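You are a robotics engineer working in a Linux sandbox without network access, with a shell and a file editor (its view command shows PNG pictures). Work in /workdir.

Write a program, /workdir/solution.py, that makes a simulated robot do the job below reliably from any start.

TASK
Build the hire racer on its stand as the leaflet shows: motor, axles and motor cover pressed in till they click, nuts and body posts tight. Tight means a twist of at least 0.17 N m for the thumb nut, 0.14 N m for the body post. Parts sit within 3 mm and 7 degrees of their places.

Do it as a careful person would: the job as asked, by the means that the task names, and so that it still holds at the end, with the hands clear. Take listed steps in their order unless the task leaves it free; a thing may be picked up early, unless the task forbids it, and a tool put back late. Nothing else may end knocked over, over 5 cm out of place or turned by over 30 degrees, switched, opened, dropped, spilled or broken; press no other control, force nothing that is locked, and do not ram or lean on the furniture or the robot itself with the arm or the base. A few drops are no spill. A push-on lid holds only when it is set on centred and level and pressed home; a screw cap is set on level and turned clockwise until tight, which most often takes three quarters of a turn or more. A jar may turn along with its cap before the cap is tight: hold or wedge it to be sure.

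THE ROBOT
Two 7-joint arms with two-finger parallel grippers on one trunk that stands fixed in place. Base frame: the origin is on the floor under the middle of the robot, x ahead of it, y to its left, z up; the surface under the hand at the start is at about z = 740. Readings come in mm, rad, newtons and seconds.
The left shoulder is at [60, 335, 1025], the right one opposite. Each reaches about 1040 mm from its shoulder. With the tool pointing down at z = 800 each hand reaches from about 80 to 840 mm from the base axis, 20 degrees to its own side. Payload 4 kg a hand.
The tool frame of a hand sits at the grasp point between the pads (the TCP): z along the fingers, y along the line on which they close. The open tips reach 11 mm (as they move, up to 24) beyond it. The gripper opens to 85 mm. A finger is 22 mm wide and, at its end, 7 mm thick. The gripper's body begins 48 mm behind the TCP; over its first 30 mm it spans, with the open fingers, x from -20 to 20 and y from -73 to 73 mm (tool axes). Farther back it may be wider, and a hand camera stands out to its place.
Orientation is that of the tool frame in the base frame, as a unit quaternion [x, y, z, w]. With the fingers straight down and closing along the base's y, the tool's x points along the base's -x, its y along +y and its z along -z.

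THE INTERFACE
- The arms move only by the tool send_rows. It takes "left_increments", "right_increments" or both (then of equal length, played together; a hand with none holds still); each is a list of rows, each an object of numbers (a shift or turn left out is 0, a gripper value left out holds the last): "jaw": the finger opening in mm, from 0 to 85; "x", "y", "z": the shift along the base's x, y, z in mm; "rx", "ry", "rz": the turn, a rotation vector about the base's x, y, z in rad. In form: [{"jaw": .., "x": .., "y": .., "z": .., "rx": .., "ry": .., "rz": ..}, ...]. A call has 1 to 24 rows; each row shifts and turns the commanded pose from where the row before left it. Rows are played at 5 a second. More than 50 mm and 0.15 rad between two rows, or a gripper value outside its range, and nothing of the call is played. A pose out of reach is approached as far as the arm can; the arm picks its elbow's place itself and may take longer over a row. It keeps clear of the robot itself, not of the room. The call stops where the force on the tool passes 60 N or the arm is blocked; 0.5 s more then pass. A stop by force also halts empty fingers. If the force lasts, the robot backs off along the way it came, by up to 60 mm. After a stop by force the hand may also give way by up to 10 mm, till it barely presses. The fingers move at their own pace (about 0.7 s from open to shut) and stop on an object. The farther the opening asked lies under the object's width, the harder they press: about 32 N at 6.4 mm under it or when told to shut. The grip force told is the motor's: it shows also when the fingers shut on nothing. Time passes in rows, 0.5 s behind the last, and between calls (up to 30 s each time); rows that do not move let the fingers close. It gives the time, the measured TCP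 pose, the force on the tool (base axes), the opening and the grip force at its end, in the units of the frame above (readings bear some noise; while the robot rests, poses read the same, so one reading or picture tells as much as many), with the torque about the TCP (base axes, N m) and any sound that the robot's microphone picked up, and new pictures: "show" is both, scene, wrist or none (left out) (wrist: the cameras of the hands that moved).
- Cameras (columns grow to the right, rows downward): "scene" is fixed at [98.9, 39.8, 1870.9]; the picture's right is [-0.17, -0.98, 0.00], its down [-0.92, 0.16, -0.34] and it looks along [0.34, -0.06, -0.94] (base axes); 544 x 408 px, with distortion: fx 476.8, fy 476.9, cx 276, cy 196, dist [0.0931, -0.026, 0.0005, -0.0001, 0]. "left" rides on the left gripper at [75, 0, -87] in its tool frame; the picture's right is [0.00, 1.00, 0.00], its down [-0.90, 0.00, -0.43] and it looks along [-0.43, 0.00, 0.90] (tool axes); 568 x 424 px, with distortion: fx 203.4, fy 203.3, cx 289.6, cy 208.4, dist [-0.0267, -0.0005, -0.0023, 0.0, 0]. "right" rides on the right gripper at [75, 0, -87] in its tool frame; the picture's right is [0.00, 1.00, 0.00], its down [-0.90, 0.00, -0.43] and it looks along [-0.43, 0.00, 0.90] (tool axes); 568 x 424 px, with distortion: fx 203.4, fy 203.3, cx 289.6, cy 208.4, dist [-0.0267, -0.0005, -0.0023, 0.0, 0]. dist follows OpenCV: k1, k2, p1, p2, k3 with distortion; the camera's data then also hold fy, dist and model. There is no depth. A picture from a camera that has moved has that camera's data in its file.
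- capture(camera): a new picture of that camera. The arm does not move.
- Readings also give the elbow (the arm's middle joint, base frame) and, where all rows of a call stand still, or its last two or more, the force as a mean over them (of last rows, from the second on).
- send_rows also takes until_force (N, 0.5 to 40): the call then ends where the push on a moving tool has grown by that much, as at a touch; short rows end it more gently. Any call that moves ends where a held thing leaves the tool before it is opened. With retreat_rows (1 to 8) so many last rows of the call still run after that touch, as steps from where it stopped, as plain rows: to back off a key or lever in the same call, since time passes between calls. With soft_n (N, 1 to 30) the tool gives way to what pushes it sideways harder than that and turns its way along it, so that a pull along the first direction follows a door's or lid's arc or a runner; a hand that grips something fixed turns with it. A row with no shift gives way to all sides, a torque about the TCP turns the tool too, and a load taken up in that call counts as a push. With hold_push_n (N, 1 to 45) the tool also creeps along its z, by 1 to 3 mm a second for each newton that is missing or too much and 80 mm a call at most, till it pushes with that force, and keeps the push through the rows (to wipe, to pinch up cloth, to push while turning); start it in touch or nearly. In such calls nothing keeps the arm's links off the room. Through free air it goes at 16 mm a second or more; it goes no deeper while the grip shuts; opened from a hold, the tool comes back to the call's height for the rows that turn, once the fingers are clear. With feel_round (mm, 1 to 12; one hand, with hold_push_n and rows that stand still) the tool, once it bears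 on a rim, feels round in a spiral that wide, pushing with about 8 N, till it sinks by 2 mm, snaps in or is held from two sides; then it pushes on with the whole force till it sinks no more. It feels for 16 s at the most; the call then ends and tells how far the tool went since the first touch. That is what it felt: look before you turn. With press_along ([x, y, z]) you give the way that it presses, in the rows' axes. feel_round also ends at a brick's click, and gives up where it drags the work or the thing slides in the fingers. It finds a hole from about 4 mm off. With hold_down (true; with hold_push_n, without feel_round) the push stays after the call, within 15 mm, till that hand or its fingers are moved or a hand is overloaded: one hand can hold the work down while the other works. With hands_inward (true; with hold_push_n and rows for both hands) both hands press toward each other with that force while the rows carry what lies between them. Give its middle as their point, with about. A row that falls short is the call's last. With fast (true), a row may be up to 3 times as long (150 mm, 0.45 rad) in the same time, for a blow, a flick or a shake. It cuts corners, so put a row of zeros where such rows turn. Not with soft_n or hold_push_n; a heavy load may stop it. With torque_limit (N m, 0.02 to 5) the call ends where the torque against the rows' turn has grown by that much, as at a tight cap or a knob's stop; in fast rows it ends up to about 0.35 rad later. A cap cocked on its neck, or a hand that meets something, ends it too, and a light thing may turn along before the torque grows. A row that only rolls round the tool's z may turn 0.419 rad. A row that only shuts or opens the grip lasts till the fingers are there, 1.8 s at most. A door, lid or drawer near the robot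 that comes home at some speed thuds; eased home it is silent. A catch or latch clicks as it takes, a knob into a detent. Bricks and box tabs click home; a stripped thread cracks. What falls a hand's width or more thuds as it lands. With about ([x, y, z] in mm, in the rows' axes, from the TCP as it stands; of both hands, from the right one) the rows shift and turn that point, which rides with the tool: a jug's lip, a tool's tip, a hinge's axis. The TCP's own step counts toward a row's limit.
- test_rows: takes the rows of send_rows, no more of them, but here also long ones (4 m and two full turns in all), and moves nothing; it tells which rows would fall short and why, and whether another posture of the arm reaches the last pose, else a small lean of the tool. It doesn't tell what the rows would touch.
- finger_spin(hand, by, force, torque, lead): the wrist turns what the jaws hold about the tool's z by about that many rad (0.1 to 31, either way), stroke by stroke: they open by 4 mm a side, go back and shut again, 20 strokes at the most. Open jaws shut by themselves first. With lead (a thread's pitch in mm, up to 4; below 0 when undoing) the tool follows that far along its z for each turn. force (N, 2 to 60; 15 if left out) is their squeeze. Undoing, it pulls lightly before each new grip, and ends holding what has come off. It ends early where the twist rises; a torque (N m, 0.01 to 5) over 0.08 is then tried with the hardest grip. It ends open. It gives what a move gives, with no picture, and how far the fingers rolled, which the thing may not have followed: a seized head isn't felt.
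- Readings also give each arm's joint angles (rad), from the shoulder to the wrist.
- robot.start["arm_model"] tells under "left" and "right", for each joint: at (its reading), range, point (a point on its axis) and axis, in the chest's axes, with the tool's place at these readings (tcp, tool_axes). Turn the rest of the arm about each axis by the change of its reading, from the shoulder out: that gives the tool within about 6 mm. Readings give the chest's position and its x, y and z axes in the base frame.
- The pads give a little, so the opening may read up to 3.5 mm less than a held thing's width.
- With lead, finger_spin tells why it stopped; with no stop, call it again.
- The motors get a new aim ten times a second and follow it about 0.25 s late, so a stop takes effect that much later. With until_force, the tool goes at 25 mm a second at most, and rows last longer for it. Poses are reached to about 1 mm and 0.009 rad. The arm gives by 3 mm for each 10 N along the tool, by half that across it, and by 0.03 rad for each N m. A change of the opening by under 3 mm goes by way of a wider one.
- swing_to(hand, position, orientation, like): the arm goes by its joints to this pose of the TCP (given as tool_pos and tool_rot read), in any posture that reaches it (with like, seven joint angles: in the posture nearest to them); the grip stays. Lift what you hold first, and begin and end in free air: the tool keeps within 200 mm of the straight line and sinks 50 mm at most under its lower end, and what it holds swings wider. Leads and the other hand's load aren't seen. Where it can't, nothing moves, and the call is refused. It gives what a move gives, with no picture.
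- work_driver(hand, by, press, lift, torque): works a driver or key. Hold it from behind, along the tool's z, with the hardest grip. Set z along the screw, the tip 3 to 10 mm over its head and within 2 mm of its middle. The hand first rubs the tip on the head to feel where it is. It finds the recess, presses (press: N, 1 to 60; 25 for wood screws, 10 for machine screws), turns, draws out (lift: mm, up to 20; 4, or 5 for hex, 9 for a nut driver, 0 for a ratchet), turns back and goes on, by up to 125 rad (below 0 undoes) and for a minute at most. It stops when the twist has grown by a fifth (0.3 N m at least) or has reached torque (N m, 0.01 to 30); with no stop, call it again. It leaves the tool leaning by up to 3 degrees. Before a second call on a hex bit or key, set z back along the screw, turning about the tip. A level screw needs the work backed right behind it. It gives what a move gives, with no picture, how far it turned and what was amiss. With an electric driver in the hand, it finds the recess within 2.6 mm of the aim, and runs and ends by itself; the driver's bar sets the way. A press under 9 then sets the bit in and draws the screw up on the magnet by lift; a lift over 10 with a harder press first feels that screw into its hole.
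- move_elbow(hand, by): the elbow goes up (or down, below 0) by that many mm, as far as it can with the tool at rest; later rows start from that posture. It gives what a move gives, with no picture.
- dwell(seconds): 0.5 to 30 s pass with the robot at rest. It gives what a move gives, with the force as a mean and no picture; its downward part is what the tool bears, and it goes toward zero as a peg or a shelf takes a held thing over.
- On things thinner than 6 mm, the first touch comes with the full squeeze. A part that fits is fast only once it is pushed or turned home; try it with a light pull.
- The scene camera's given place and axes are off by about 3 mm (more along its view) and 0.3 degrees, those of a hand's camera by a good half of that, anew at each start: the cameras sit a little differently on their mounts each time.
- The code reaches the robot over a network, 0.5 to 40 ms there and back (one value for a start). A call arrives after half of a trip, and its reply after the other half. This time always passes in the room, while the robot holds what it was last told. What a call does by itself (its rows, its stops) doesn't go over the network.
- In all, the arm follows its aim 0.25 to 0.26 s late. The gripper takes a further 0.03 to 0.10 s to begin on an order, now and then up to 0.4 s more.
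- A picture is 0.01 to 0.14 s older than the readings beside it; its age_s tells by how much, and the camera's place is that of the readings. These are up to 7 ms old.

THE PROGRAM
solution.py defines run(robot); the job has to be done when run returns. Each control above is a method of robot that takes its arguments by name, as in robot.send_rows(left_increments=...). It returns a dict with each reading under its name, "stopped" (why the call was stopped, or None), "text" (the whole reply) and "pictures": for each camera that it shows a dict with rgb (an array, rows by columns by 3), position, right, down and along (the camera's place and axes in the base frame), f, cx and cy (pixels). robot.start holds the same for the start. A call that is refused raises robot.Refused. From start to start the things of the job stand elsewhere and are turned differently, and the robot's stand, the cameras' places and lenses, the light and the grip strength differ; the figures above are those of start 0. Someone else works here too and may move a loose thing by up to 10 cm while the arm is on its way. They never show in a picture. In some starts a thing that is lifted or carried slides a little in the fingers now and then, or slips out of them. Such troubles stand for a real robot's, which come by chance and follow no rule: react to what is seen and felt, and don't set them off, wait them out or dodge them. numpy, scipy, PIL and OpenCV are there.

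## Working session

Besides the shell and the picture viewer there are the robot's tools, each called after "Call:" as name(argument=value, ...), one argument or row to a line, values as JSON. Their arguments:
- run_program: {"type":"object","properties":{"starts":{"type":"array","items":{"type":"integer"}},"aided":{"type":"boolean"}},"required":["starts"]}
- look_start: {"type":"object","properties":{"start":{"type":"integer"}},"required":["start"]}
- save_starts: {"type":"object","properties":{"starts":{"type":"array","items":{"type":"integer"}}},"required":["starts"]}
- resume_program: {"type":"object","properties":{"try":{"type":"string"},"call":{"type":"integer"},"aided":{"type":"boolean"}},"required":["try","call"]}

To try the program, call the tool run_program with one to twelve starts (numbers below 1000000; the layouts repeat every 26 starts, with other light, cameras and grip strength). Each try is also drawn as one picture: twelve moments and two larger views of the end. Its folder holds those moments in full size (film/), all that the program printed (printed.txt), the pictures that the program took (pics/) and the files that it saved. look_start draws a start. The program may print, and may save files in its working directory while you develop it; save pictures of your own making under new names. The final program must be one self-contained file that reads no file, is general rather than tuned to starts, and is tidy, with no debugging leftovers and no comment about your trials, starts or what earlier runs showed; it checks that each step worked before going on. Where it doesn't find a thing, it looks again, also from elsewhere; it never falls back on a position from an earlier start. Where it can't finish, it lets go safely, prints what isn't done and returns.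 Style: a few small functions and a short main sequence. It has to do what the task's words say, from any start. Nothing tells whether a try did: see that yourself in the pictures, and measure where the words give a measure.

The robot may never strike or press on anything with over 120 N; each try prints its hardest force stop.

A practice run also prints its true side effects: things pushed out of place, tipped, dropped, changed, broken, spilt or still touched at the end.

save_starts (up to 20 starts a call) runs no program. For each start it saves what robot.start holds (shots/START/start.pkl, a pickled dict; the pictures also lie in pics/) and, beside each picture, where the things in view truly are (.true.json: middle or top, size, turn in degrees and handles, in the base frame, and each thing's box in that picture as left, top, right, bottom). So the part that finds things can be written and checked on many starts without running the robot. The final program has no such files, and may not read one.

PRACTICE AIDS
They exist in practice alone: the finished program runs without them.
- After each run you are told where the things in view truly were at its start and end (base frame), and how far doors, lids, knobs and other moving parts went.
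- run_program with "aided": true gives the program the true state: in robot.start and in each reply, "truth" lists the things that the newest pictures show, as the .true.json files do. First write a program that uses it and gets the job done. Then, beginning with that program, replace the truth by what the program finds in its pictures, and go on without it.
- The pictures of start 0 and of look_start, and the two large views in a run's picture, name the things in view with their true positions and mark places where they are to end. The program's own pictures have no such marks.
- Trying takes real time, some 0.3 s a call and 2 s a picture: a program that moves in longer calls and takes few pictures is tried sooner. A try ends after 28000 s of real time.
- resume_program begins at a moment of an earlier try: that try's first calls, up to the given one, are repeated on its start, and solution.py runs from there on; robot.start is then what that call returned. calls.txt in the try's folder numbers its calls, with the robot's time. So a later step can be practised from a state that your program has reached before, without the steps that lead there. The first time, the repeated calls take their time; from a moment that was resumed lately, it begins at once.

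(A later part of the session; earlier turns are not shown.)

```bash
cd /workdir; cat src/25_kit.py src/40_hand.py src/70_build.py src/90_main.py
```

```text
# ---------------------------------------------------------------- the kit (car axes: x forward, y left, z up)

CARBON, WOOD, BLUE = (0.33, 0.33, 0.36), (0.95, 0.78, 0.55), (0.18, 0.42, 0.90)
GREY, STEEL, WHITE = (0.62, 0.62, 0.64), (0.68, 0.69, 0.71), (1.10, 1.10, 1.10)
DARK, TYRE, BLACK = (0.26, 0.27, 0.29), (0.22, 0.23, 0.25), (0.12, 0.12, 0.12)
SLATE, PALE, BRASS = (0.38, 0.39, 0.42), (0.80, 0.80, 0.80), (0.75, 0.58, 0.22)
RED, ORANGE, YELLOW = (0.95, 0.28, 0.22), (1.05, 0.51, 0.22), (0.95, 0.79, 0.30)
GREEN, TEAL, PURPLE = (0.42, 0.74, 0.30), (0.28, 0.62, 0.64), (0.48, 0.34, 0.66)
DECK, PLANK = 33.0, 8.0
SIDES = (1, -1)


def mirrored(half):
    return half + [(x, -y) for x, y in half[::-1]]


def rounded(dx, dy):
    return mirrored([(-dx / 2, dy / 2 - 2), (2 - dx / 2, dy / 2), (dx / 2 - 2, dy / 2), (dx / 2, dy / 2 - 2)])


def hole(x, y, diameter, z, colour):
    return rod(x, y, diameter, z, z + 0.02, colour)


def casing(dx, dy, height, colour):
    """A box that narrows to its foot."""
    foot, body = block(0, 0, dx - 3, dy - 3, 0, height, colour), block(0, 0, dx, dy, 5, height - 0.7, colour)
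    return [Solid(foot.low, body.low, colour), body]


def chassis_solids():
    plates = ([(-165, 31), (-90, 31)], [(-90, 31), (-74, 66), (-26, 66), (-16, 56)], [(-16, 56), (81, 56), (92, 35)],
              [(92, 35), (126, 35)], [(126, 35), (134, 49), (165, 41)])
    solids = [prism(mirrored(half), DECK - 3, DECK, CARBON) for half in plates]
    solids += [block(-110, 0, 20, 44, DECK, DECK + 0.6, GREY),
               rod(60, -43, 13, DECK, 50.5, GREY), hole(60, -43, 5.7, 50.5, BLACK)]
    for s in SIDES:
        walls = [(-163, -154.5, 71.5), (-154.5, -139.5, 46.3)]
        walls += [(-139.5, -92, 71.5)] if s > 0 else [(-139.5, -113.7, 71.5), (-113.7, -106.3, 47.7), (-106.3, -92, 71.5)]
        solids += [block((a + b) / 2, s * 29.1, b - a, 3.9, DECK, top, BLUE) for a, b, top in walls]
        solids += [block(-110 + t * 20.4, s * 19, 2.5, 10, DECK, 53.6, GREY) for t in SIDES]
        solids += [rod(-127, s * 29.2, 4, 71.5, 77.7, STEEL), rod(148, s * 30, 6, DECK, 62.5, STEEL),
                   rod(-50, s * 59.5, 8.4, DECK, 56, BLUE), rod(-50, s * 59.5, 5, 56, 74, STEEL),
                   rod(108, s * 24, 10.6, DECK, 45, BLUE), rod(108, s * 24, 5, 45, 59.8, STEEL)]
    for x, y, dx, dy, arm in ((-50, 0, 48, 97, 7), (16, 29, 37, 33, 7), (16, -31, 35, 25, 6.5),
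                              (62, 43, 22, 17, 4.5), (72, 0, 21, 41, 6.5)):
        for s, t in itertools.product(SIDES, SIDES):
            solids += [block(x + s * (dx + 3) / 2, y + t * (dy - arm) / 2, 3, arm, DECK, 40.3, GREY),
                       block(x + s * (dx - arm) / 2, y + t * (dy + 3) / 2, arm, 3, DECK, 40.3, GREY)]
    return solids


def wheels(diameter, inner, outer):
    return [solid for s in SIDES for solid in (roller(diameter, s * inner, s * outer, TYRE),
                                               roller(40, s * (inner - 0.02), s * (outer + 0.02), (0.45, 0.45, 0.44)))]


CHASSIS = Shape(chassis_solids(), 2.0)
STAND = Shape([block(0, 0, 356, 86, 0, PLANK, WOOD)] + [block(32, s * 60.5, 88, 8, 0, DECK + 0.5, WOOD) for s in SIDES]
              + [block(s * 169.5, 0, 8, 48, PLANK, DECK - 0.5, WOOD) for s in SIDES], 2.0)
LEAN = np.radians(28)
LEAFLET = Shape([Solid(*(np.array([(0, y, 0), (305 * np.sin(LEAN), y, 305 * np.cos(LEAN)), (170, y, 0)])
                         for y in (-212, 212)), WHITE)], 4.0)

# period: the turn after which a part is the same; pinches: (yaw of the closing line, width, point between the pads);
# catch: for a part that clicks, the height over its seat below which it lies in the mouth of its catch
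Part = namedtuple("Part", "name shape period pinches catch")
ALONG, ACROSS = np.pi / 2, 0.0


def part(name, period, solids, pinches=(), catch=None):
    return Part(name, Shape(solids), period, pinches, catch)


JIG = part("chassis on its stand", WHOLE, STAND.solids + CHASSIS.solids)
SOCKET = pose((-78, 0, PLANK))
RACK = part("rack", WHOLE, [block(0, 0, 178, 48, 0, PLANK, WOOD), rod(0, 0, 13, 0, 18, (0.7, 0.56, 0.38)).moved(SOCKET)])
BATTERY = part("battery", HALF, casing(47, 96, 25, (0.50, 0.52, 0.57)), [(ALONG, 47, (0, y, 15)) for y in (0, 15, -15)])
MOTOR = part("motor", WHOLE,
             [roller(35.5, s * 16.3, s * 26, (0.18, 0.19, 0.24)) for s in SIDES]
             + [roller(35.4, -16.3, 16.3, STEEL), roller(4, -37.5, -26, GREY), roller(19, -44.5, -37.5, BRASS)],
             [(ALONG, 35.5, (0, y, -3)) for y in (0, -12, 10)], catch=24)
REAR_AXLE = part("rear axle", WHOLE,
                 wheels(55, 55.2, 98.5) + [roller(12, -13.8, 13.8, BLUE), roller(5.6, -55, 55, TYRE), roller(52.6, -44, -38, PALE)]
                 + [roller(12.5, s * 26.4, s * 31.8, STEEL) for s in SIDES] + [roller(16.5, s * 31.8, s * 34.6, BLUE) for s in SIDES],
                 [(ALONG, 12, (0, 0, -2))], catch=22.2)
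COVER = part("motor cover", HALF,
             [prism(rounded(62, 71), 0, 3, BLUE), block(0, 0, 26, 14, 3, 16, BLUE)] + [hole(0, s * 29.3, 4.6, 3, GREY) for s in SIDES],
             [(ACROSS, 16, (0, 0, 9.5)), (ALONG, 26, (0, 0, 9.5))], catch=4.5)
RECEIVER = part("receiver", HALF, casing(34, 24, 16, TEAL), [(ALONG, 34, (0, 0, 13.5)), (ACROSS, 24, (0, 0, 10))])
CONTROLLER = part("speed controller", HALF, casing(36, 32, 20, (0.92, 0.36, 0.35)), [(ALONG, 36, (0, 0, 14)), (ACROSS, 32, (0, 0, 14))])
TRANSPONDER = part("transponder", HALF, casing(21, 16, 15, YELLOW), [(ACROSS, 16, (0, 0, 13.5)), (ALONG, 21, (0, 0, 9))])
SERVO = part("servo", WHOLE, casing(20, 40, 26, PURPLE) + [rod(0, -9, 18.6, 28, 32, WHITE)],
             [(ALONG, 20, (0, 0, 17)), (ACROSS, 40, (0, 0, 17))])
BRACE = part("battery brace", HALF,
             [prism(rounded(18, 136), 0, 4, SLATE), block(0, 0, 12, 46, 4, 14, SLATE)] + [hole(0, s * 59.6, 6, 4, GREY) for s in SIDES],
             [(ALONG, 12, (0, y, 10)) for y in (0, 10, -10, 20, -20)] + [(ACROSS, 46, (0, 0, 10))])
NUT = part("thumb nut", ROUND, [rod(0, 0, 23.6, 3, 14, RED), rod(0, 0, 14, 0, 3, RED), hole(0, 0, 5.2, 14, (0.35, 0.05, 0.05))],
           [(0, 24, (0, 0, 9.5))])
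FRONT_AXLE = part("front axle", HALF,
                  wheels(51, 70, 96.3) + [block(0, 0, 16, 132, -5.8, 5.8, (0.70, 0.72, 0.79))]
                  + [hole(0, s * 24, 5.6, 5.8, DARK) for s in SIDES],
                  [(ALONG, 16, (0, y, 0)) for y in (0, 15, -15)], catch=10)
BUMPER = part("bumper", WHOLE,
              [prism(mirrored([(-18, 64), (6, 64), (17.3, 50), (23.5, 24)]), 0, 20, ORANGE)]
              + [hole(0, s * 30, 7, 20, (0.45, 0.14, 0.02)) for s in SIDES],
              [(ALONG, 41.5, (2.75, y, 15.5)) for y in (0, 15, -15)])
POST = part("body post", ROUND, [rod(0, 0, 19.4, 0, 18, DARK), rod(0, 0, 7, 18, 62, DARK), rod(0, 0, 18.8, 48, 50, DARK)],
            [(0, 19.4, (0, 0, z)) for z in (9.5, 14)])
AERIAL = part("aerial", ROUND, [rod(0, 0, 4.6, 0, 98, GREEN), rod(0, 0, 6, 98, 110, BLACK)], [(0, 4.6, (0, 0, 60))])

# the biggest things first, as they are sought in this order
KIT = (REAR_AXLE, FRONT_AXLE, BATTERY, BUMPER, COVER, MOTOR, BRACE, CONTROLLER, SERVO, RECEIVER, TRANSPONDER,
       NUT, NUT, POST, POST, AERIAL)


def pad(width):
    """The place between the pads, 5 mm behind their tips, in the tool frame; the tips advance as the fingers close."""
    return pose((0, 0, np.sqrt(57.5 ** 2 - (width / 2 - 5.5) ** 2) - 38))


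@functools.lru_cache(maxsize=None)
def gripper(width):
    """The hand with its camera and wrist, in the tool frame."""
    tip, y = pad(width)[2, 3] + 5, width / 2
    solids = [block(0, 0, 74, 84, -135, -62, BLACK), block(0, 0, 40, 60, -62, -48, BLACK),
              block(72, 0, 72, 56, -130, -74, BLACK), rod(0, 0, 96, -360, -135, BLACK)]
    for s in SIDES:
        finger = block(0, s * (y + 3.5), 22, 7, tip - 38, tip, BLACK)
        back = block(0, s * (y + 8), 15, 2, tip - 20, tip - 8, BLACK)
        heel = block(0, s * (y + 15), 27, 28, tip - 56, tip - 42, BLACK)
        knuckle = block(0, s * (32 + y / 5), 40, 62, -95, -78, BLACK)
        solids += [finger, Solid(heel.high, back.high, BLACK), heel, Solid(knuckle.high, heel.low, BLACK)]
    return Shape(solids, 4.0)


# ---------------------------------------------------------------- the hands

DOWN = pose(turn=np.diag([-1.0, 1.0, -1.0]))
ARM, WRIST_LENGTH, WRIST_RANGE = 728.0, 309.5, 2.8
STILL = {"z": 0.0}


class Trouble(Exception):
    """A step didn't go as planned."""


class Hand:
    """One arm with its gripper and camera. hold is what it holds, sounds what was heard while it moved.

    Each move lands a little off its aim, by chance; mean is the pose with that averaged out over count short moves.
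    """

    def __init__(self, robot, side):
        self.robot, self.side, self.mount = robot, side, MOUNT
        self.sign = 1 if side == "left" else -1
        self.shoulder = np.array([60.0, 335.0 * self.sign, 1025.0])
        self.home = self.upright((370, 480 * self.sign, 1000))
        self.hold, self.sounds = None, []
        self.read(robot.start)
        self.mean, self.count = self.at, 0

    def read(self, reply):
        self.at = pose(reply[self.side + "_tool_pos"], Rotation.from_quat(reply[self.side + "_tool_rot"]).as_matrix())
        self.width = reply[self.side + "_gripper_width"]
        self.roll = reply[self.side + "_joint angles"][6]
        self.sounds += [line for line in reply.get("text", "").splitlines() if line.startswith("heard")]
        if self.hold and self.width < self.hold.width - 3:
            raise Trouble(f"the {self.hold.thing.part.name} slipped from the fingers")
        return reply

    def send(self, rows, **options):
        """Play rows; tells why they were stopped, if they were."""
        was, stopped = self.at, None
        for first in range(0, len(rows), 24):
            stopped = stopped or self.read(
                self.robot.send_rows(**{self.side + "_increments": rows[first:first + 24]}, **options))["stopped"]
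        if options or apart(was, self.at) > 1.5:
            self.mean, self.count = self.at, 0
        return stopped

    def jaw(self, width):
        self.send([{"jaw": float(width)}])

    def bearing(self, at):
        x, y = at[:2, 3] - self.shoulder[:2]
        return np.arctan2(y, x)

    def wrist(self, at):
        """The last joint's angle at this pose, were the elbow straight up."""
        return wrap(np.pi - self.sign * (yaw_of(at @ DOWN) - self.bearing(at)))

    def stretch(self, at):
        return np.linalg.norm(at[:3, 3] - WRIST_LENGTH * at[:3, 2] - self.shoulder)

    def strain(self, at, spare=12.0):
        """How awkward a pose is for the arm; infinite where it can't be reached."""
        stretch, wrist = self.stretch(at), abs(self.wrist(at))
        if not 230 < stretch < ARM - spare or wrist > WRIST_RANGE + 0.05:
            return np.inf
        return max(0, stretch - 650) / 25 + 3 * max(0, wrist - 2.2)

    def within_reach(self, at):
        """The pose, drawn in level towards the shoulder as far as it takes."""
        out = at[:3, 3] - WRIST_LENGTH * at[:3, 2] - self.shoulder
        excess = np.hypot(*out[:2]) - np.sqrt(max(0, ARM ** 2 - out[2] ** 2))
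        return shifted(at, -max(0, excess) * unit(out * (1, 1, 0)))

    def upright(self, position, wrist=0.0):
        """The pose with the fingers down and the wrist at this angle."""
        return level(*position, self.bearing(pose(position)) + self.sign * (np.pi - wrist)) @ DOWN

    def path(self, start, target, step=45.0):
        """Poses along the straight line, turning the way round that the wrist allows."""
        shift = target[:3, 3] - start[:3, 3]
        spin = wrap(yaw_of(target @ inverse(start)))
        if abs(spin) > 0.1:
            now = self.roll + wrap(self.wrist(start) - self.roll)
            wanted = self.bearing(target) - self.bearing(start) - self.sign * (self.wrist(target) - now)
            spin = wanted + wrap(spin - wanted)
        lean = gap(start, spun(target, -spin))[1]
        count = int(np.ceil(max(np.linalg.norm(shift) / step, np.hypot(spin, np.linalg.norm(lean)) / 0.135, 0.5)))
        return [spun(pose(start[:3, 3] + shift * share, pose(turn=lean * share)[:3, :3] @ start[:3, :3]), spin * share)
                for share in np.linspace(0, 1, count + 1)]

    def go(self, target, step=45.0, jaw=None, **options):
        poses, count = self.path(self.mean, target, step), self.count
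        rows = [dict(zip(("x", "y", "z", "rx", "ry", "rz"), map(float, np.concatenate(gap(a, b))))) for a, b in zip(poses, poses[1:])]
        if jaw is not None:
            rows[0]["jaw"] = float(jaw)
        stopped = self.send(rows, **options)
        self.count = min(3, count + 1) if apart(poses[0], target) < 55 and apart(self.at, target) < 2.5 and not stopped else 1
        self.mean = towards(target, self.at, 1 / self.count)
        return stopped

    def settle(self, target, within=0.6):
        for _ in range(3):
            if apart(self.mean, target) > within:
                self.go(target)

    def swing(self, target):
        """Go by the joints, to the posture with the elbow up."""
        like = [self.sign * self.bearing(target), 0.4, 0, 1.4, 0, 1.4, self.wrist(target)]
        self.read(self.robot.swing_to(hand=self.side, position=target[:3, 3].tolist(), like=list(map(float, like)),
                                      orientation=Rotation.from_matrix(target[:3, :3]).as_quat().tolist()))
        self.mean, self.count = self.at, 0

    def turn(self, angle, step=0.41, sink=0.0, **options):
        """Roll clockwise as seen from above."""
        count = int(np.ceil(abs(angle) / step + 1e-6))
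        return self.send([{"rz": float(-angle / count), "z": float(-sink / count)}] * count, **options)

    def fingers(self, width=None):
        return [(gripper(round(self.width if width is None else width)), np.eye(4))]

    def look(self):
        self.send([STILL] * 2)
        picture = self.robot.capture(camera=self.side)["pictures"][self.side]
        turn = Rotation.from_matrix(np.array([picture[k] for k in ("right", "down", "along")]).T).as_matrix()
        tool = pose(self.at[:3, 3], turn @ MOUNT[:3, :3].T)
        return View(picture, tool, self.mount, moved(tool, self.fingers()))


# ---------------------------------------------------------------- building

PROBES = ((0, 0), (1.2, 0), (-1.2, 0), (0, 1.2), (0, -1.2), (2.4, 0), (-2.4, 0))
STROKE = 2 * WRIST_RANGE


def follow_car(bench, view, others):
    """The chassis has a little play on its stand: take up where it is now."""
    car, share = fit([view], CHASSIS, bench.car, (1, 1, 0, 0, 0, 0.01), others, (2.5, 1.5))
    if share > 0.3:
        bench.car = car


def height_over(bench, hand, seat):
    return (inverse(bench.car @ seat) @ hand.at @ hand.hold.at)[2, 3]


def offer(bench, hand, seat):
    """Lower the held part till it touches, time after time with a slightly different aim; yields its height over the seat."""
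    hold, shape = hand.hold, hand.hold.thing.part.shape
    entry = next((height for height in range(50, 0, -1)
                  if clearance([(shape, bench.car @ shifted(seat, UP * height))], bench.racer(), 3) < 3), 0)

    def aim(height, probe=(0, 0)):
        return bench.car @ shifted(seat, UP * height) @ inverse(hold.at) @ pose((*probe, 0))

    for probe in PROBES:
        bench.travel(hand, aim(entry + 18))
        view = hand.look()
        follow_slide(hold, view, bench.scene())
        follow_car(bench, view, [(shape, view.tool @ hold.at)] + [body for body in bench.scene() if body[0] is not CHASSIS])
        if opening_at(bench, aim(0), hold.width, None)[1] < -1:
            break
        for height in (entry + 5, entry + 1):
            hand.go(aim(height, probe), 10)
        hand.go(aim(-3, probe), 1.5, until_force=3)
        yield height_over(bench, hand, seat)
        hand.go(shifted(hand.at, UP * (entry + 18 - height_over(bench, hand, seat))), 5)
    raise Trouble(f"the {hold.thing.part.name} won't go in")


def pushed_home(hand, part):
    """Push the held part down; one that has a catch must be heard to click."""
    for force in (20, 35) if part.catch else (6,):
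        hand.send([STILL] * 6, hold_push_n=force, press_along=[0, 0, -1])
        if not part.catch or any("snap" in sound or "click" in sound for sound in hand.sounds):
            return True
    return False


def check_seated(bench, hand, part, tool, seat, slack):
    """Look at a part that was let go at its seat: how far it is off, in car axes, or None if it isn't there."""
    views = close_views(bench, hand, tool, 1)
    others = [body for body in bench.scene() if body[0] is not part.shape]
    at, share = fit(views, part.shape, bench.car @ seat, slack, others, (4, 2, 1.5))
    return gap(seat, inverse(bench.car) @ at) if share > 0.25 else None


def record(bench, thing, seat):
    bench.things.remove(thing)
    bench.built.append((thing.part.shape, seat))


def press_in(bench, part, place):
    """Set a part into its place and press it home."""
    hand, seat = fetch(bench, part, place)
    thing, hand.sounds = hand.hold.thing, []
    for height in offer(bench, hand, seat):
        if height < (part.catch or 4.5) and pushed_home(hand, part):
            break
    tool = hand.at
    thing.at = bench.car @ seat
    let_go(bench, hand)
    thing.sure = True
    off = check_seated(bench, hand, part, tool, seat, (1.5, 1.5, 1.5, 0.03, 0.03, 0.03))
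    if not part.catch and (off is None or max(np.hypot(*off[0][:2]), off[0][2], 25 * np.linalg.norm(off[1])) > 3.3):
        thing.sure = False
        raise Trouble(f"the {part.name} doesn't sit right")
    record(bench, thing, seat)


def wound_back(bench, hand, part, place):
    """The hand round a nut or post at its place, with the wrist ready for a whole stroke."""
    _, width, point = part.pinches[0]
    return hand.upright(apply(bench.car, place) + UP * (point[2] + 1 + pad(width)[2, 3]), -hand.sign * WRIST_RANGE)


def run_down(bench, hand, part, place, strokes):
    """Turn with a light grip, stroke by stroke, till it is snug."""
    width, start = part.pinches[0][1], wound_back(bench, hand, part, place)
    for _ in range(strokes):
        hand.jaw(width + 9)
        hand.turn(-WRIST_RANGE - hand.sign * (hand.roll + wrap(hand.wrist(hand.at) - hand.roll)))
        hand.settle(start, 1.2)
        hand.jaw(width - 2)
        if hand.turn(STROKE, sink=0.7, torque_limit=0.08):
            break


def start_thread(bench, part, place, strokes):
    """Set a nut or post on its stud, turn it under a light push till the thread takes, and run it some way down."""
    hand, seat = fetch(bench, part, place)
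    thing = hand.hold.thing
    seat = pose(place, UP * (yaw_of(wound_back(bench, hand, part, place) @ hand.hold.at) - yaw_of(bench.car)))
    for _ in offer(bench, hand, seat):
        hand.turn(2, 0.14, hold_push_n=4)
        hand.turn(STROKE - 2, 0.3, hold_push_n=4, torque_limit=0.1)
        if height_over(bench, hand, seat) < 6.5:
            break
    hand.hold = None
    run_down(bench, hand, part, place, strokes)
    let_go(bench, hand)
    record(bench, thing, pose(place))


def tighten(bench, part, place, torque):
    """Run a nut or post home and turn it till the twist has risen to the torque."""
    hand = min(bench.hands, key=lambda hand: hand.strain(wound_back(bench, hand, part, place)) + (hand is not bench.hand))
    start = wound_back(bench, hand, part, place)
    reach_in(bench, hand, start, part.pinches[0][1] + 12)
    run_down(bench, hand, part, place, 3)
    for _ in range(4):
        hand.settle(pose(start[:3, 3], hand.upright(start[:3, 3], hand.wrist(hand.at))[:3, :3]), 1)
        reply = hand.read(hand.robot.finger_spin(hand=hand.side, by=4, force=15, torque=torque, lead=0.8))
        if "rose to the torque" in reply["text"]:
            break
    else:
        raise Trouble(f"the {part.name} won't tighten")
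    tool = hand.at
    let_go(bench, hand)
    off = check_seated(bench, hand, part, tool, pose(place), (0.3, 0.3, 4, 0, 0, 0))
    if off is None or off[0][2] > 2.5:
        raise Trouble(f"the {part.name} isn't down")


def recover(bench):
    """Empty the working hand after a trouble: what it still holds goes back on the table."""
    hand = bench.hand
    hold, hand.hold = hand.hold, None
    if hold and hand.width > 1.5:
        hand.hold, hold.width = hold, hand.width
        for poses in good_places(bench, hold.thing):
            at = min(poses, key=lambda at: end_cost(bench, hand, hold.thing, hold.at, hold.width, at))
            if np.isfinite(end_cost(bench, hand, hold.thing, hold.at, hold.width, at)):
                return put_down(bench, hand, at)
    if hold:
        hold.thing.at = hand.at @ hold.at
    let_go(bench, hand)


# ---------------------------------------------------------------- the job

NEAR_NUT, FAR_NUT, NEAR_POST, FAR_POST = (-50, 59.5, 62), (-50, -59.5, 62), (148, 30, 53), (148, -30, 53)
NUT_TORQUE, POST_TORQUE = 0.22, 0.19

# The leaflet's steps. One nut alone would tip the brace, so both are run most of the way down before either is tightened.
STEPS = [
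    (press_in, BATTERY, (-50, 0, DECK)),
    (press_in, MOTOR, (-110, 0, 52)),
    (press_in, REAR_AXLE, (-147, 0, 54)),
    (press_in, COVER, (-127, 0, 71.5)),
    (press_in, RECEIVER, (16, -31, DECK)),
    (press_in, CONTROLLER, (16, 29, DECK)),
    (press_in, TRANSPONDER, (62, 43, DECK)),
    (press_in, SERVO, (72, 0, DECK)),
    (press_in, BRACE, (-50, 0, 58)),
    (start_thread, NUT, NEAR_NUT, 3),
    (start_thread, NUT, FAR_NUT, 3),
    (tighten, NUT, FAR_NUT, NUT_TORQUE),
    (tighten, NUT, NEAR_NUT, NUT_TORQUE),
    (tighten, NUT, FAR_NUT, NUT_TORQUE),
    (press_in, FRONT_AXLE, (108, 0, 52)),
    (press_in, BUMPER, (148, 0, DECK)),
    (start_thread, POST, NEAR_POST, 2),
    (tighten, POST, NEAR_POST, POST_TORQUE),
    (start_thread, POST, FAR_POST, 2),
    (tighten, POST, FAR_POST, POST_TORQUE),
    (press_in, AERIAL, (60, -43, DECK)),
]


def get_ready(bench):
    """Look over the table, from other sides again if need be, and set up both cameras."""
    for hand in bench.hands:
        hand.swing(hand.upright((400, 420 * hand.sign, 1040), 2.7))
    for wrist in (2.7, 0.0, -2.7):
        try:
            left, right = (survey(hand, wrist) for hand in bench.hands)
            find_fixtures(bench, left + right)
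            return take_stock(bench, calibrate(bench, bench.hands[1], right) + calibrate(bench, bench.hands[0], left))
        except Trouble as trouble:
            print(f"{trouble}; looking again")
            if bench.car is not None:
                bench.travel(bench.hand, bench.hand.home)
    raise Trouble("the work wasn't found")


def persist(bench, action, part, place, *more):
    """Do one step, starting it afresh after each trouble."""
    for _ in range(6):
        try:
            if bench.hand.hold:
                recover(bench)
            return action(bench, part, place, *more)
        except Trouble as trouble:
            print(f"{trouble}; trying again")
            if not bench.hand.hold:
                recover(bench)
    raise Trouble(f"the {part.name} can't be fitted")


def run(robot):
    bench, todo = Bench(robot), list(STEPS)
    try:
        get_ready(bench)
        while todo:
            persist(bench, *todo[0])
            todo.pop(0)
        print("the racer is built")
    except (Trouble, robot.Refused) as trouble:
        print(f"{trouble}; not done: {', '.join(dict.fromkeys(step[1].name for step in todo))}")
    try:
        if bench.hand.hold:
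            recover(bench)
        if bench.car is not None:
            bench.travel(bench.hand, bench.hand.home)
    except (Trouble, robot.Refused) as trouble:
        print(f"the hand couldn't be cleared: {trouble}")
```

```bash
cd /workdir; cat src/50_bench.py src/60_grasp.py
```

```text
# ---------------------------------------------------------------- the bench: what is where, and ways between

class Thing:
    """A loose part, its place on the car, and where it was last seen. sure is false once it has to be sought again."""

    def __init__(self, part):
        self.part, self.at, self.sure = part, None, False
        self.place = next(step[2] for step in STEPS if step[1] is part)


class Bench:
    """Both hands and all that is known of the table. built lists (shape, pose in car axes)."""

    def __init__(self, robot):
        self.hands = [Hand(robot, side) for side in ("left", "right")]
        self.hand = self.hands[0]
        self.things = [Thing(part) for part in KIT]
        self.car = self.table = self.leaflet = None
        self.fixed, self.strangers, self.built = [], [], []

    def racer(self):
        return [(CHASSIS, self.car)] + moved(self.car, self.built)

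    def scene(self, but=None):
        loose = [(thing.part.shape, thing.at) for thing in self.things if thing.sure and thing is not but]
        return [(LEAFLET, self.leaflet)] + self.fixed + self.strangers + self.racer() + loose

    def room(self, bodies, but=None, most=15.0):
        """The gap between these (shape, pose) and all else, the table too."""
        return clearance(bodies, self.scene(but), min(most, lowest(bodies) - TABLE + 2))

    def use(self, hand):
        """One hand works at a time; the other waits at its side."""
        if hand is not self.hand:
            self.travel(self.hand, self.hand.home)
            self.hand = hand

    def travel(self, hand, target, jaw=None):
        """Go up, across and down, by the lowest way that keeps clear of everything."""
        self.use(hand)
        if apart(hand.at, target) < 6 and jaw is None:
            return hand.settle(target)
        load = hand.fingers(max(hand.width, jaw or 0)) + ([(hand.hold.thing.part.shape, hand.hold.at)] if hand.hold else [])
        for index, stop in enumerate(self.route(hand, target, load)):
            if index == 1 or apart(hand.at, stop) > 3:
                stopped = hand.go(stop, jaw=jaw if index == 1 else None)
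                if stopped or apart(hand.at, stop) > 20:
                    raise Trouble(f"the {hand.side} hand didn't get through: {stopped or 'out of reach'}")

    def route(self, hand, target, load):
        scene = self.scene() + [body for other in self.hands if other is not hand for body in moved(other.at, other.fingers())]
        far = np.linalg.norm((target - hand.at)[:2, 3]) > 100
        best, best_gap = None, 3.0
        for height, behind in itertools.product((75, 100, 135, 180, 290) if far else (25, 50, 75, 100, 135, 180), (np.inf, 0, -120)):
            ends = [hand.within_reach(shifted(at, UP * max(0, TABLE + height - lowest(moved(at, load))))) for at in (hand.at, target)]
            inner = [shifted(at, EX * min(0, self.leaflet[0, 3] + behind - at[0, 3])) for at in ends]
            stops = [ends[0], *inner, ends[1]]
            gap_ = 14.0
            for at in (at for a, b in zip(stops, stops[1:]) for at in hand.path(a, b, 20)):
                gap_ = clearance(moved(at, load), scene, gap_)
                if gap_ <= best_gap:
                    break
            if gap_ > best_gap:
                best, best_gap = [stops[0]] + [b for a, b in zip(stops, stops[1:]) if apart(a, b) > 0.1] + [target], gap_
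            if best_gap >= 14:
                break
        if best is None:
            raise Trouble(f"the {hand.side} hand finds no free way")
        return best

    def view_from(self, hand, at):
        """A picture from this pose, or from as much higher as it takes to keep clear."""
        while self.room(moved(hand.within_reach(at), hand.fingers())) < 15:
            at = shifted(at, UP * 15)
        self.travel(hand, hand.within_reach(at))
        return hand.look()

    def free_places(self, part, near):
        """Places on the table with room round them, the nearest first."""
        spots = np.mgrid[200:800:25, -500:501:25].reshape(2, -1).T
        inside = (spots @ self.table.normals[:-2, :2].T - self.table.offsets[:-2]).max(1) < -35 - part.shape.radius / 2
        spots = spots[inside & (spots[:, 0] < self.leaflet[0, 3] - 100)]
        for spot in sorted(spots, key=lambda spot: sum(np.linalg.norm(spot - at[:2, 3]) ** 2 for at in near)):
            yield shifted(ways_to_lie(part)[0], (*spot, 0))


def survey(hand, wrist):
    """Picture the hand's half of the table from above."""
    views = []
    for x, y in ((400, 420), (400, 150), (650, 150), (650, 420)):
        hand.go(hand.upright((x, y * hand.sign, 1040), wrist))
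        views.append(hand.look())
    hand.go(hand.home)
    return views


def find_fixtures(bench, views):
    """Find the leaflet, the stand with the chassis, the table, and the rack with the aerial in it."""
    chart = Chart(views, (120, -780), (1150, 780))
    bench.leaflet = find_leaflet(chart)
    chart.explain([(LEAFLET, bench.leaflet)])
    car = chart.locate(JIG, ways_to_lie(JIG)[:1])
    if car is None:
        raise Trouble("the stand wasn't found")
    bench.table = chart.table_round(car[:3, 3])
    chart.blank_outside(bench.table)
    chart.explain([(JIG.shape, car)])
    rack = chart.locate(RACK, ways_to_lie(RACK)[:1])
    if rack is None:
        raise Trouble("the rack wasn't found")
    rack = max((rack, spun(rack, HALF)),
               key=lambda at: refine(chart.best_views(AERIAL.shape, at @ SOCKET), AERIAL, at @ SOCKET, [(RACK.shape, at)])[1])
    bench.car, bench.fixed, bench.strangers = car, [(STAND, car), (RACK.shape, rack)], [(AERIAL.shape, rack @ SOCKET)]


def take_stock(bench, views):
    """Find all loose parts, and whatever else stands on the table."""
    chart = Chart(views, bench.table.low[:2], bench.table.high[:2])
    chart.blank_outside(bench.table)
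    chart.known += bench.fixed
    chart.explain([(LEAFLET, bench.leaflet)] + bench.racer())
    for thing in bench.things:
        at = chart.locate(thing.part, ways_to_lie(thing.part), [bench.fixed[1][1] @ SOCKET] * (thing.part is AERIAL))
        thing.sure = at is not None
        if thing.sure:
            thing.at = at
            chart.explain([(thing.part.shape, at)])
    chart.explain(bench.fixed)
    bench.strangers = chart.strangers()


def calibrate(bench, hand, earlier):
    """Find how the camera sits on the hand, and the chassis with it, from four sides; correct its earlier views."""
    along = np.sign((hand.shoulder - bench.car[:3, 3]) @ bench.car[:3, 0])
    views = [bench.view_from(hand, hand.upright(apply(bench.car, (along * x, 0, 125)), wrist) @ pose((-35, 0, 0)))
             for x, wrist in ((110, 2.3), (20, 0.8), (100, -0.8), (20, -2.3))]
    for reaches in ((5, 3, 2, 1.5), (1.5, 1.5)):
        car, share = fit(views, CHASSIS, bench.car, (5, 5, 0, 0, 0, 0.05), bench.fixed, reaches,
                         mount_slack=(2, 2, 2, 0.005, 0.005, 0.005))
        if share < 0.3:
            raise Trouble("the chassis doesn't show as expected")
        bench.car, hand.mount = car, inverse(views[0].tool) @ views[0].at
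    for view in earlier:
        view.at = view.tool @ hand.mount
    return earlier + views


def seek(bench, thing):
    """Look for a part round where it was, and then over the whole table."""
    thing.sure = False
    if thing.at is not None:
        hand = min(bench.hands, key=lambda hand: hand.stretch(hand.upright(thing.at[:3, 3])) - 100 * (hand is bench.hand))
        bench.travel(hand, hand.at, jaw=85)
        views = [bench.view_from(hand, hand.upright((*thing.at[:2, 3], TABLE + 170), wrist)) for wrist in (-2, 0, 2)]
        rests = ways_to_lie(thing.part)
        for hidden in (bench.racer(), []):
            chart = Chart(views, thing.at[:2, 3] - 260, thing.at[:2, 3] + 260)
            chart.blank_outside(bench.table)
            chart.known += bench.fixed + ([] if hidden else bench.racer())
            chart.explain([(LEAFLET, bench.leaflet)] + hidden + [(t.part.shape, t.at) for t in bench.things if t.sure])
            at = chart.locate(thing.part, rests if hidden else [shifted(rest, UP * z) for z in (DECK + 4, 60) for rest in rests])
            if at is not None:
                thing.at, thing.sure = at, True
                return
    for wrist in (0.0, 2.7):
        if not thing.sure:
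            bench.travel(bench.hand, bench.hand.home, jaw=85)
            take_stock(bench, [view for hand in bench.hands for view in survey(hand, wrist)])
    if not thing.sure:
        raise Trouble(f"the {thing.part.name} wasn't found")


# ---------------------------------------------------------------- picking up and putting down

Grasp = namedtuple("Grasp", "hand thing tool grip width opening end")
LEANS = np.radians([0, 12, -12, 22, -22, 32, -32, 45, -45, 60, -60, 75, -75, 90, -90, 120, -120])


class Hold:
    """A thing in the fingers: their opening, its pose in the tool frame, and its outline as the camera saw it."""

    def __init__(self, thing, width, at, seen):
        self.thing, self.width, self.at, self.seen = thing, width, at, seen


def pinched(tool, at, grip, width):
    """Where a part at that pose lies in the tool frame once the fingers have centred it and set it square."""
    shift, turn = gap(np.eye(4), inverse(tool @ pad(width)) @ at @ grip)
    return pad(width) @ pose(shift * (1, 0, 1), turn * (0, 1, 0)) @ inverse(grip)


def opening_at(bench, tool, width, thing):
    """The opening that leaves the fingers most room at this pose, and that room."""
    best = (width + 6, -np.inf)
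    for margin in (8, 5.5, 3.5, 2.2):
        if best[1] < margin - 1:
            room = bench.room(moved(tool, [(gripper(round(width + 2 * margin)), np.eye(4))]), thing, margin - 1)
            best = max(best, (width + 2 * margin, room), key=lambda option: option[1])
    return best


def pinches(thing, leaning):
    """Every way to take the thing: a first cost, the tool's pose, the pads' pose on the part and the width."""
    part = thing.part
    yaws = np.arange(0, WHOLE, ROUND if part.period == ROUND else HALF)
    for (rank, (closing, width, point)), yaw in itertools.product(enumerate(part.pinches), yaws):
        for lean, roll in itertools.product(LEANS, (0, 0.15, -0.15, 0.27, -0.27)) if leaning else [(0, 0)]:
            grip = level(*point, closing + yaw) @ DOWN @ pose(turn=EY * lean)
            tool = thing.at @ grip @ pose(turn=EX * roll) @ inverse(pad(width))
            if tool[2, 2] < -0.45 and abs(tool[2, 1]) < 0.45 and not (roll and part.period == ROUND):
                sunk = TABLE + 2 - lowest(moved(tool, [(gripper(round(width)), np.eye(4))]))
                if sunk < 5:
                    cost = 1.5 * rank + 6 * np.arccos(min(1, -tool[2, 2])) + 20 * abs(roll)
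                    yield cost, shifted(tool, UP * max(0, sunk)), grip, width


def end_cost(bench, hand, thing, held, width, end):
    """The cost of leaving a held thing at that pose."""
    tool = end @ inverse(held)
    strain = hand.strain(tool) + (np.inf if tool[2, 2] > -0.45 else 0)
    if np.isinf(strain):
        return strain
    room = opening_at(bench, tool, width, thing)[1]
    return np.inf if room < -1 else strain + max(0, 3 - room)


def plan_grasp(bench, thing, ends, leaning=False):
    """The easiest grasp from which the same hand can leave the thing at one of these poses, or None."""
    options = [(cost + hand.strain(tool) + 2 * (hand is not bench.hand), hand, tool, grip, width)
               for cost, tool, grip, width in pinches(thing, leaning) for hand in bench.hands]
    best, best_cost = None, np.inf
    for cost, hand, tool, grip, width in sorted(options, key=lambda option: option[0]):
        if cost >= best_cost:
            break
        held = pinched(tool, thing.at, grip, width)
        reached = sorted((end for end in ends if np.isfinite(hand.strain(end @ inverse(held)))),
                         key=lambda end: abs(hand.wrist(end @ inverse(held)) - hand.wrist(tool)))
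        if not reached:
            continue
        opening, room = opening_at(bench, tool, width, thing)
        fingers = hand.fingers(opening)
        if room < 1 or any(bench.room(moved(tool @ pose((0, 0, -back)), fingers), thing, 1) < 1 for back in (15, 30, 50)) \
                or clearance(moved(tool, fingers), [(thing.part.shape, thing.at)], 0.5) < 0:
            continue
        cost += 1.5 * max(0, 5 - room)
        for end in reached[:6]:
            total = cost + end_cost(bench, hand, thing, held, width, end) if cost < best_cost else np.inf
            if total < best_cost - 0.5:
                best, best_cost = Grasp(hand, thing, tool, grip, width, opening, end), total
    return best


def plan_direct(bench, thing):
    """A grasp that takes the thing straight to its seat: only from lying true, and with the hand upright."""
    seats = [spun(bench.car @ pose(thing.place), turn) for turn in np.arange(0, WHOLE, thing.part.period)]
    if thing.part is AERIAL:
        return plan_grasp(bench, thing, seats) or plan_grasp(bench, thing, seats, leaning=True)
    if thing.at[2, 2] > 0.9 and apart(flattened(thing.part, thing.at), thing.at) < 1:
        return plan_grasp(bench, thing, seats)
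    return None


def good_places(bench, thing):
    """Lists of poses, each at one free place, from which the thing can go straight to its seat."""
    was, taken = thing.at, bench.scene(thing) + [(step[1].shape, bench.car @ pose(step[2])) for step in STEPS]
    for spot in bench.free_places(thing.part, [was, bench.car @ pose(thing.place)]):
        poses = []
        for at in (spun(spot, yaw_of(bench.car) + turn) for turn in np.arange(0, WHOLE, HALF / 4)):
            if clearance([(thing.part.shape, at)], taken, 32) >= 32:
                thing.at = at
                poses += [at] if (poses and thing.part.period == ROUND) or plan_direct(bench, thing) else []
                thing.at = was
        if poses:
            yield poses


def plan_aside(bench, thing):
    """A grasp, with the hand leaning if need be, that takes the thing to a better place."""
    for poses in itertools.islice(good_places(bench, thing), 0, 30, 3):
        grasp = plan_grasp(bench, thing, poses, leaning=True)
        if grasp:
            return grasp
    seek(bench, thing)
    raise Trouble(f"there is no way to take the {thing.part.name}")


def close_views(bench, hand, tool, count, jaw=None):
    """Pictures of what the fingers would hold at this pose."""
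    offsets = [(-60, 20, -65), (-10, -20, -70), (-60, -20, -65), (-10, 20, -70), (25, 0, -80), (-30, 0, -120), (0, 0, -100), (0, 0, -150)]
    poses = [at for at in (tool @ pose(offset) for offset in offsets)
             if hand.stretch(at) < ARM + 3 and bench.room(moved(at, hand.fingers(jaw))) >= 12]
    views = []
    for at in poses[:count]:
        bench.travel(hand, at, jaw if not views else None)
        views.append(hand.look())
    return views


def confirm(bench, grasp):
    """Look at the thing from close by, and seek it if it has gone. True if it was about where expected."""
    thing, was = grasp.thing, grasp.thing.at
    views, others = close_views(bench, grasp.hand, grasp.tool, 2, grasp.opening), bench.scene(thing)
    found = [refine(views, thing.part, spun(was, turn), others) for turn in np.arange(0, thing.part.period, HALF / 2)]
    thing.at, share = max(found, key=lambda option: option[1] + 0.03 * (option is found[0]))
    if share < 0.42:
        thing.at = was
        seek(bench, thing)
    return share >= 0.42 and np.linalg.norm(gap(was, thing.at)[0]) < 15


def way_in(bench, tool, bodies, thing):
    """The nearest pose back along the fingers where these bodies on the tool stand free."""
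    poses = [tool @ pose((0, 0, -back)) for back in (30, 45, 60, 75, 90)]
    return next((at for at in poses if bench.room(moved(at, bodies), thing, 8) >= 8), poses[-1])


def reach_in(bench, hand, tool, opening, thing=None):
    """Bring the open fingers gently down round something."""
    above = way_in(bench, tool, hand.fingers(opening), thing)
    bench.travel(hand, above, opening)
    hand.settle(above, 1.5)
    hand.go(tool, 5, until_force=5)
    if apart(hand.at, tool) > 4:
        hand.go(above, 10)
        raise Trouble("the fingers met something on their way down")
    hand.settle(tool)


def way_out(bench, hand):
    """The level shift that frees a held part from under the chassis or from beside something else."""
    thing = hand.hold.thing
    bodies, scene = moved(hand.at, [(thing.part.shape, hand.hold.at)]), bench.scene(thing)

    def room(shift, heights):
        return min(clearance(moved(pose(shift + UP * height), bodies), scene, 3) for height in heights)

    ways = [np.array((np.cos(angle), np.sin(angle), 0)) for angle in np.arange(0, WHOLE, HALF / 6)]
    shifts = [np.zeros(3)] + [way * length for length in (4, 8, 14, 22, 32) for way in ways]
    tight = min(2, room(shifts[0], [3]) - 0.5)
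    return next((shift for shift in shifts if room(shift, range(12, 60, 6)) >= 2.5 and room(shift / 2, [3]) >= tight
                 and room(shift, [3]) >= tight and bench.room(moved(shifted(hand.at, shift + 3 * UP), hand.fingers()), thing) > 0.5), shifts[0])


def pick_up(bench, grasp):
    hand, thing = grasp.hand, grasp.thing
    reach_in(bench, hand, grasp.tool, grasp.opening, thing)
    hand.jaw(0)
    if abs(hand.width - grasp.width) > 3.5:
        thing.sure = False
        raise Trouble(f"the fingers missed the {thing.part.name}")
    view = hand.look()
    held = pinched(view.tool, thing.at, grasp.grip, grasp.width)
    hand.hold = Hold(thing, hand.width, held, as_seen(view, thing.part.shape, view.tool @ held, bench.scene(thing)))
    thing.sure = False
    shift = np.zeros(3) if thing.part is AERIAL else way_out(bench, hand)
    if shift.any():
        hand.go(shifted(hand.at, 3 * UP), 3)
        hand.go(shifted(hand.at, shift), 5, until_force=6)
    if hand.go(hand.within_reach(shifted(hand.at, 30 * UP)), 5, until_force=10):
        raise Trouble(f"the {thing.part.name} caught on something")


def follow_aerial(hold, view, pivot):
    """The aerial's sides show no slide, so go by where its green begins and ends."""
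    def near_side(at, heights):
        return view.project(apply(view.tool @ at, np.outer(heights, UP)) + 2.3 * view.tool[:3, 0])

    def slid(step):
        return hold.at @ pivot @ pose(UP * step[0] * 10, EY * step[1] * 0.2) @ inverse(pivot)

    pixels = near_side(hold.at, np.arange(-60, 125, 0.25))
    red, green, blue = cv2.blur(view.sample(pixels + np.outer((-0.7, 0, 0.7), (1, 0))[:, None]).mean(0), (1, 5)).T
    surplus = green - np.maximum(red, blue)
    nearby = maximum_filter1d(surplus * (surplus > 0.3 * (green + 5)), 49)
    rows = pixels[(nearby > 0) & (surplus > nearby / 2), 1]
    if not len(rows):
        raise Trouble("the aerial doesn't show in the fingers")

    def residuals(step):
        return near_side(slid(step), (0.5, 97))[:, 1] - rows[[0, -1]]

    if (np.abs(residuals((0, 0))) > (1.5, 4)).any():
        found = least_squares(residuals, (0, 0)).x
        if np.abs(found).max() > 1.8:
            raise Trouble("the aerial has shifted in the fingers")
        hold.at = slid(found)


def follow_slide(hold, view, others):
    """Compare the held part with its picture at the grip, and take up any slide or tipping between the pads."""
    at, pivot = view.tool @ hold.at, inverse(hold.at) @ pad(hold.width)
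    if hold.thing.part is AERIAL:
        return follow_aerial(hold, view, pivot)

    def trial(slide, tip):
        start = at @ pivot @ pose(UP * slide, EY * tip) @ inverse(pivot)
        found, share = fit([view], hold.seen, start, (1.5, 0.3, 4, 0.005, 0.08, 0.005), others, (4, 2, 1.5), pivot)
        shift, turn = gap(np.eye(4), inverse(at @ pivot) @ found @ pivot)
        return share - 0.02 * np.linalg.norm((shift[0], shift[2] / (3 if shift[2] > 0 else 1), turn[1] * 20)), found

    still = fit([view], hold.seen, at, (0.1, 0.3, 0.1, 0.003, 0.001, 0.003), others, (1.5,), pivot)[1]
    if still < 0.7:
        share, found = max((trial(*start) for start in itertools.product((0, 4, 8), (0, 0.1, -0.1, 0.22, -0.22))), key=lambda t: t[0])
        if max(share, still) < 0.3:
            raise Trouble(f"the {hold.thing.part.name} has shifted in the fingers")
        if share > still + 0.1:
            hold.at = inverse(view.tool) @ found


def let_go(bench, hand):
    """Open the fingers as far as there is room, and draw them back."""
    hold, hand.hold = hand.hold, None
    hand.jaw(min(85, opening_at(bench, hand.at, hand.width, hold and hold.thing)[0]))
    hand.go(hand.within_reach(hand.at @ pose((0, 0, -50))), 15)


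def put_down(bench, hand, place):
    hold, thing = hand.hold, hand.hold.thing
    bench.travel(hand, shifted(place, 30 * UP) @ inverse(hold.at))
    try:
        follow_slide(hold, hand.look(), bench.scene())
    except Trouble:
        hand.hold = hold if hand.width > 1 else None
    tool = place @ inverse(hold.at)
    hand.go(shifted(tool, 15 * UP))
    hand.go(shifted(tool, -5 * UP), 2, until_force=4)
    thing.at = flattened(thing.part, hand.at @ hold.at)
    let_go(bench, hand)
    thing.sure = True


def set_aside(bench, thing):
    grasp = plan_aside(bench, thing)
    pick_up(bench, grasp)
    put_down(bench, grasp.hand, grasp.end)


def in_the_way(bench, thing, part, place):
    """Whether the part would meet the thing on its way into its seat, or shut it in once there."""
    room = clearance([(part.shape, bench.car @ pose(place))], [(thing.part.shape, thing.at)], 30)
    if room < 8 or room >= 30:
        return room < 8
    bench.built.append((part.shape, pose(place)))
    grasp = plan_direct(bench, thing)
    bench.built.pop()
    return grasp is None or grasp.opening < grasp.width + 10


def make_room(bench, part, place):
    for thing in bench.things * 2:
        if thing.sure and thing.part is not part and in_the_way(bench, thing, part, place):
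            if confirm(bench, plan_aside(bench, thing)):
                set_aside(bench, thing)


def fetch(bench, part, place):
    """Get such a part into a hand that can take it to its seat, by way of a better place if need be."""
    make_room(bench, part, place)
    things = [thing for thing in bench.things if thing.part is part]
    for thing in things:
        thing.place = place
    for _ in range(10):
        thing = min(things, key=lambda thing: (not thing.sure, not (thing.sure and plan_direct(bench, thing))))
        if not thing.sure:
            seek(bench, thing)
        elif confirm(bench, plan_direct(bench, thing) or plan_aside(bench, thing)):
            grasp = plan_direct(bench, thing)
            if grasp:
                pick_up(bench, grasp)
                return grasp.hand, pose(place, UP * (yaw_of(grasp.end) - yaw_of(bench.car)))
            set_aside(bench, thing)
    raise Trouble(f"the {part.name} couldn't be fetched")
```

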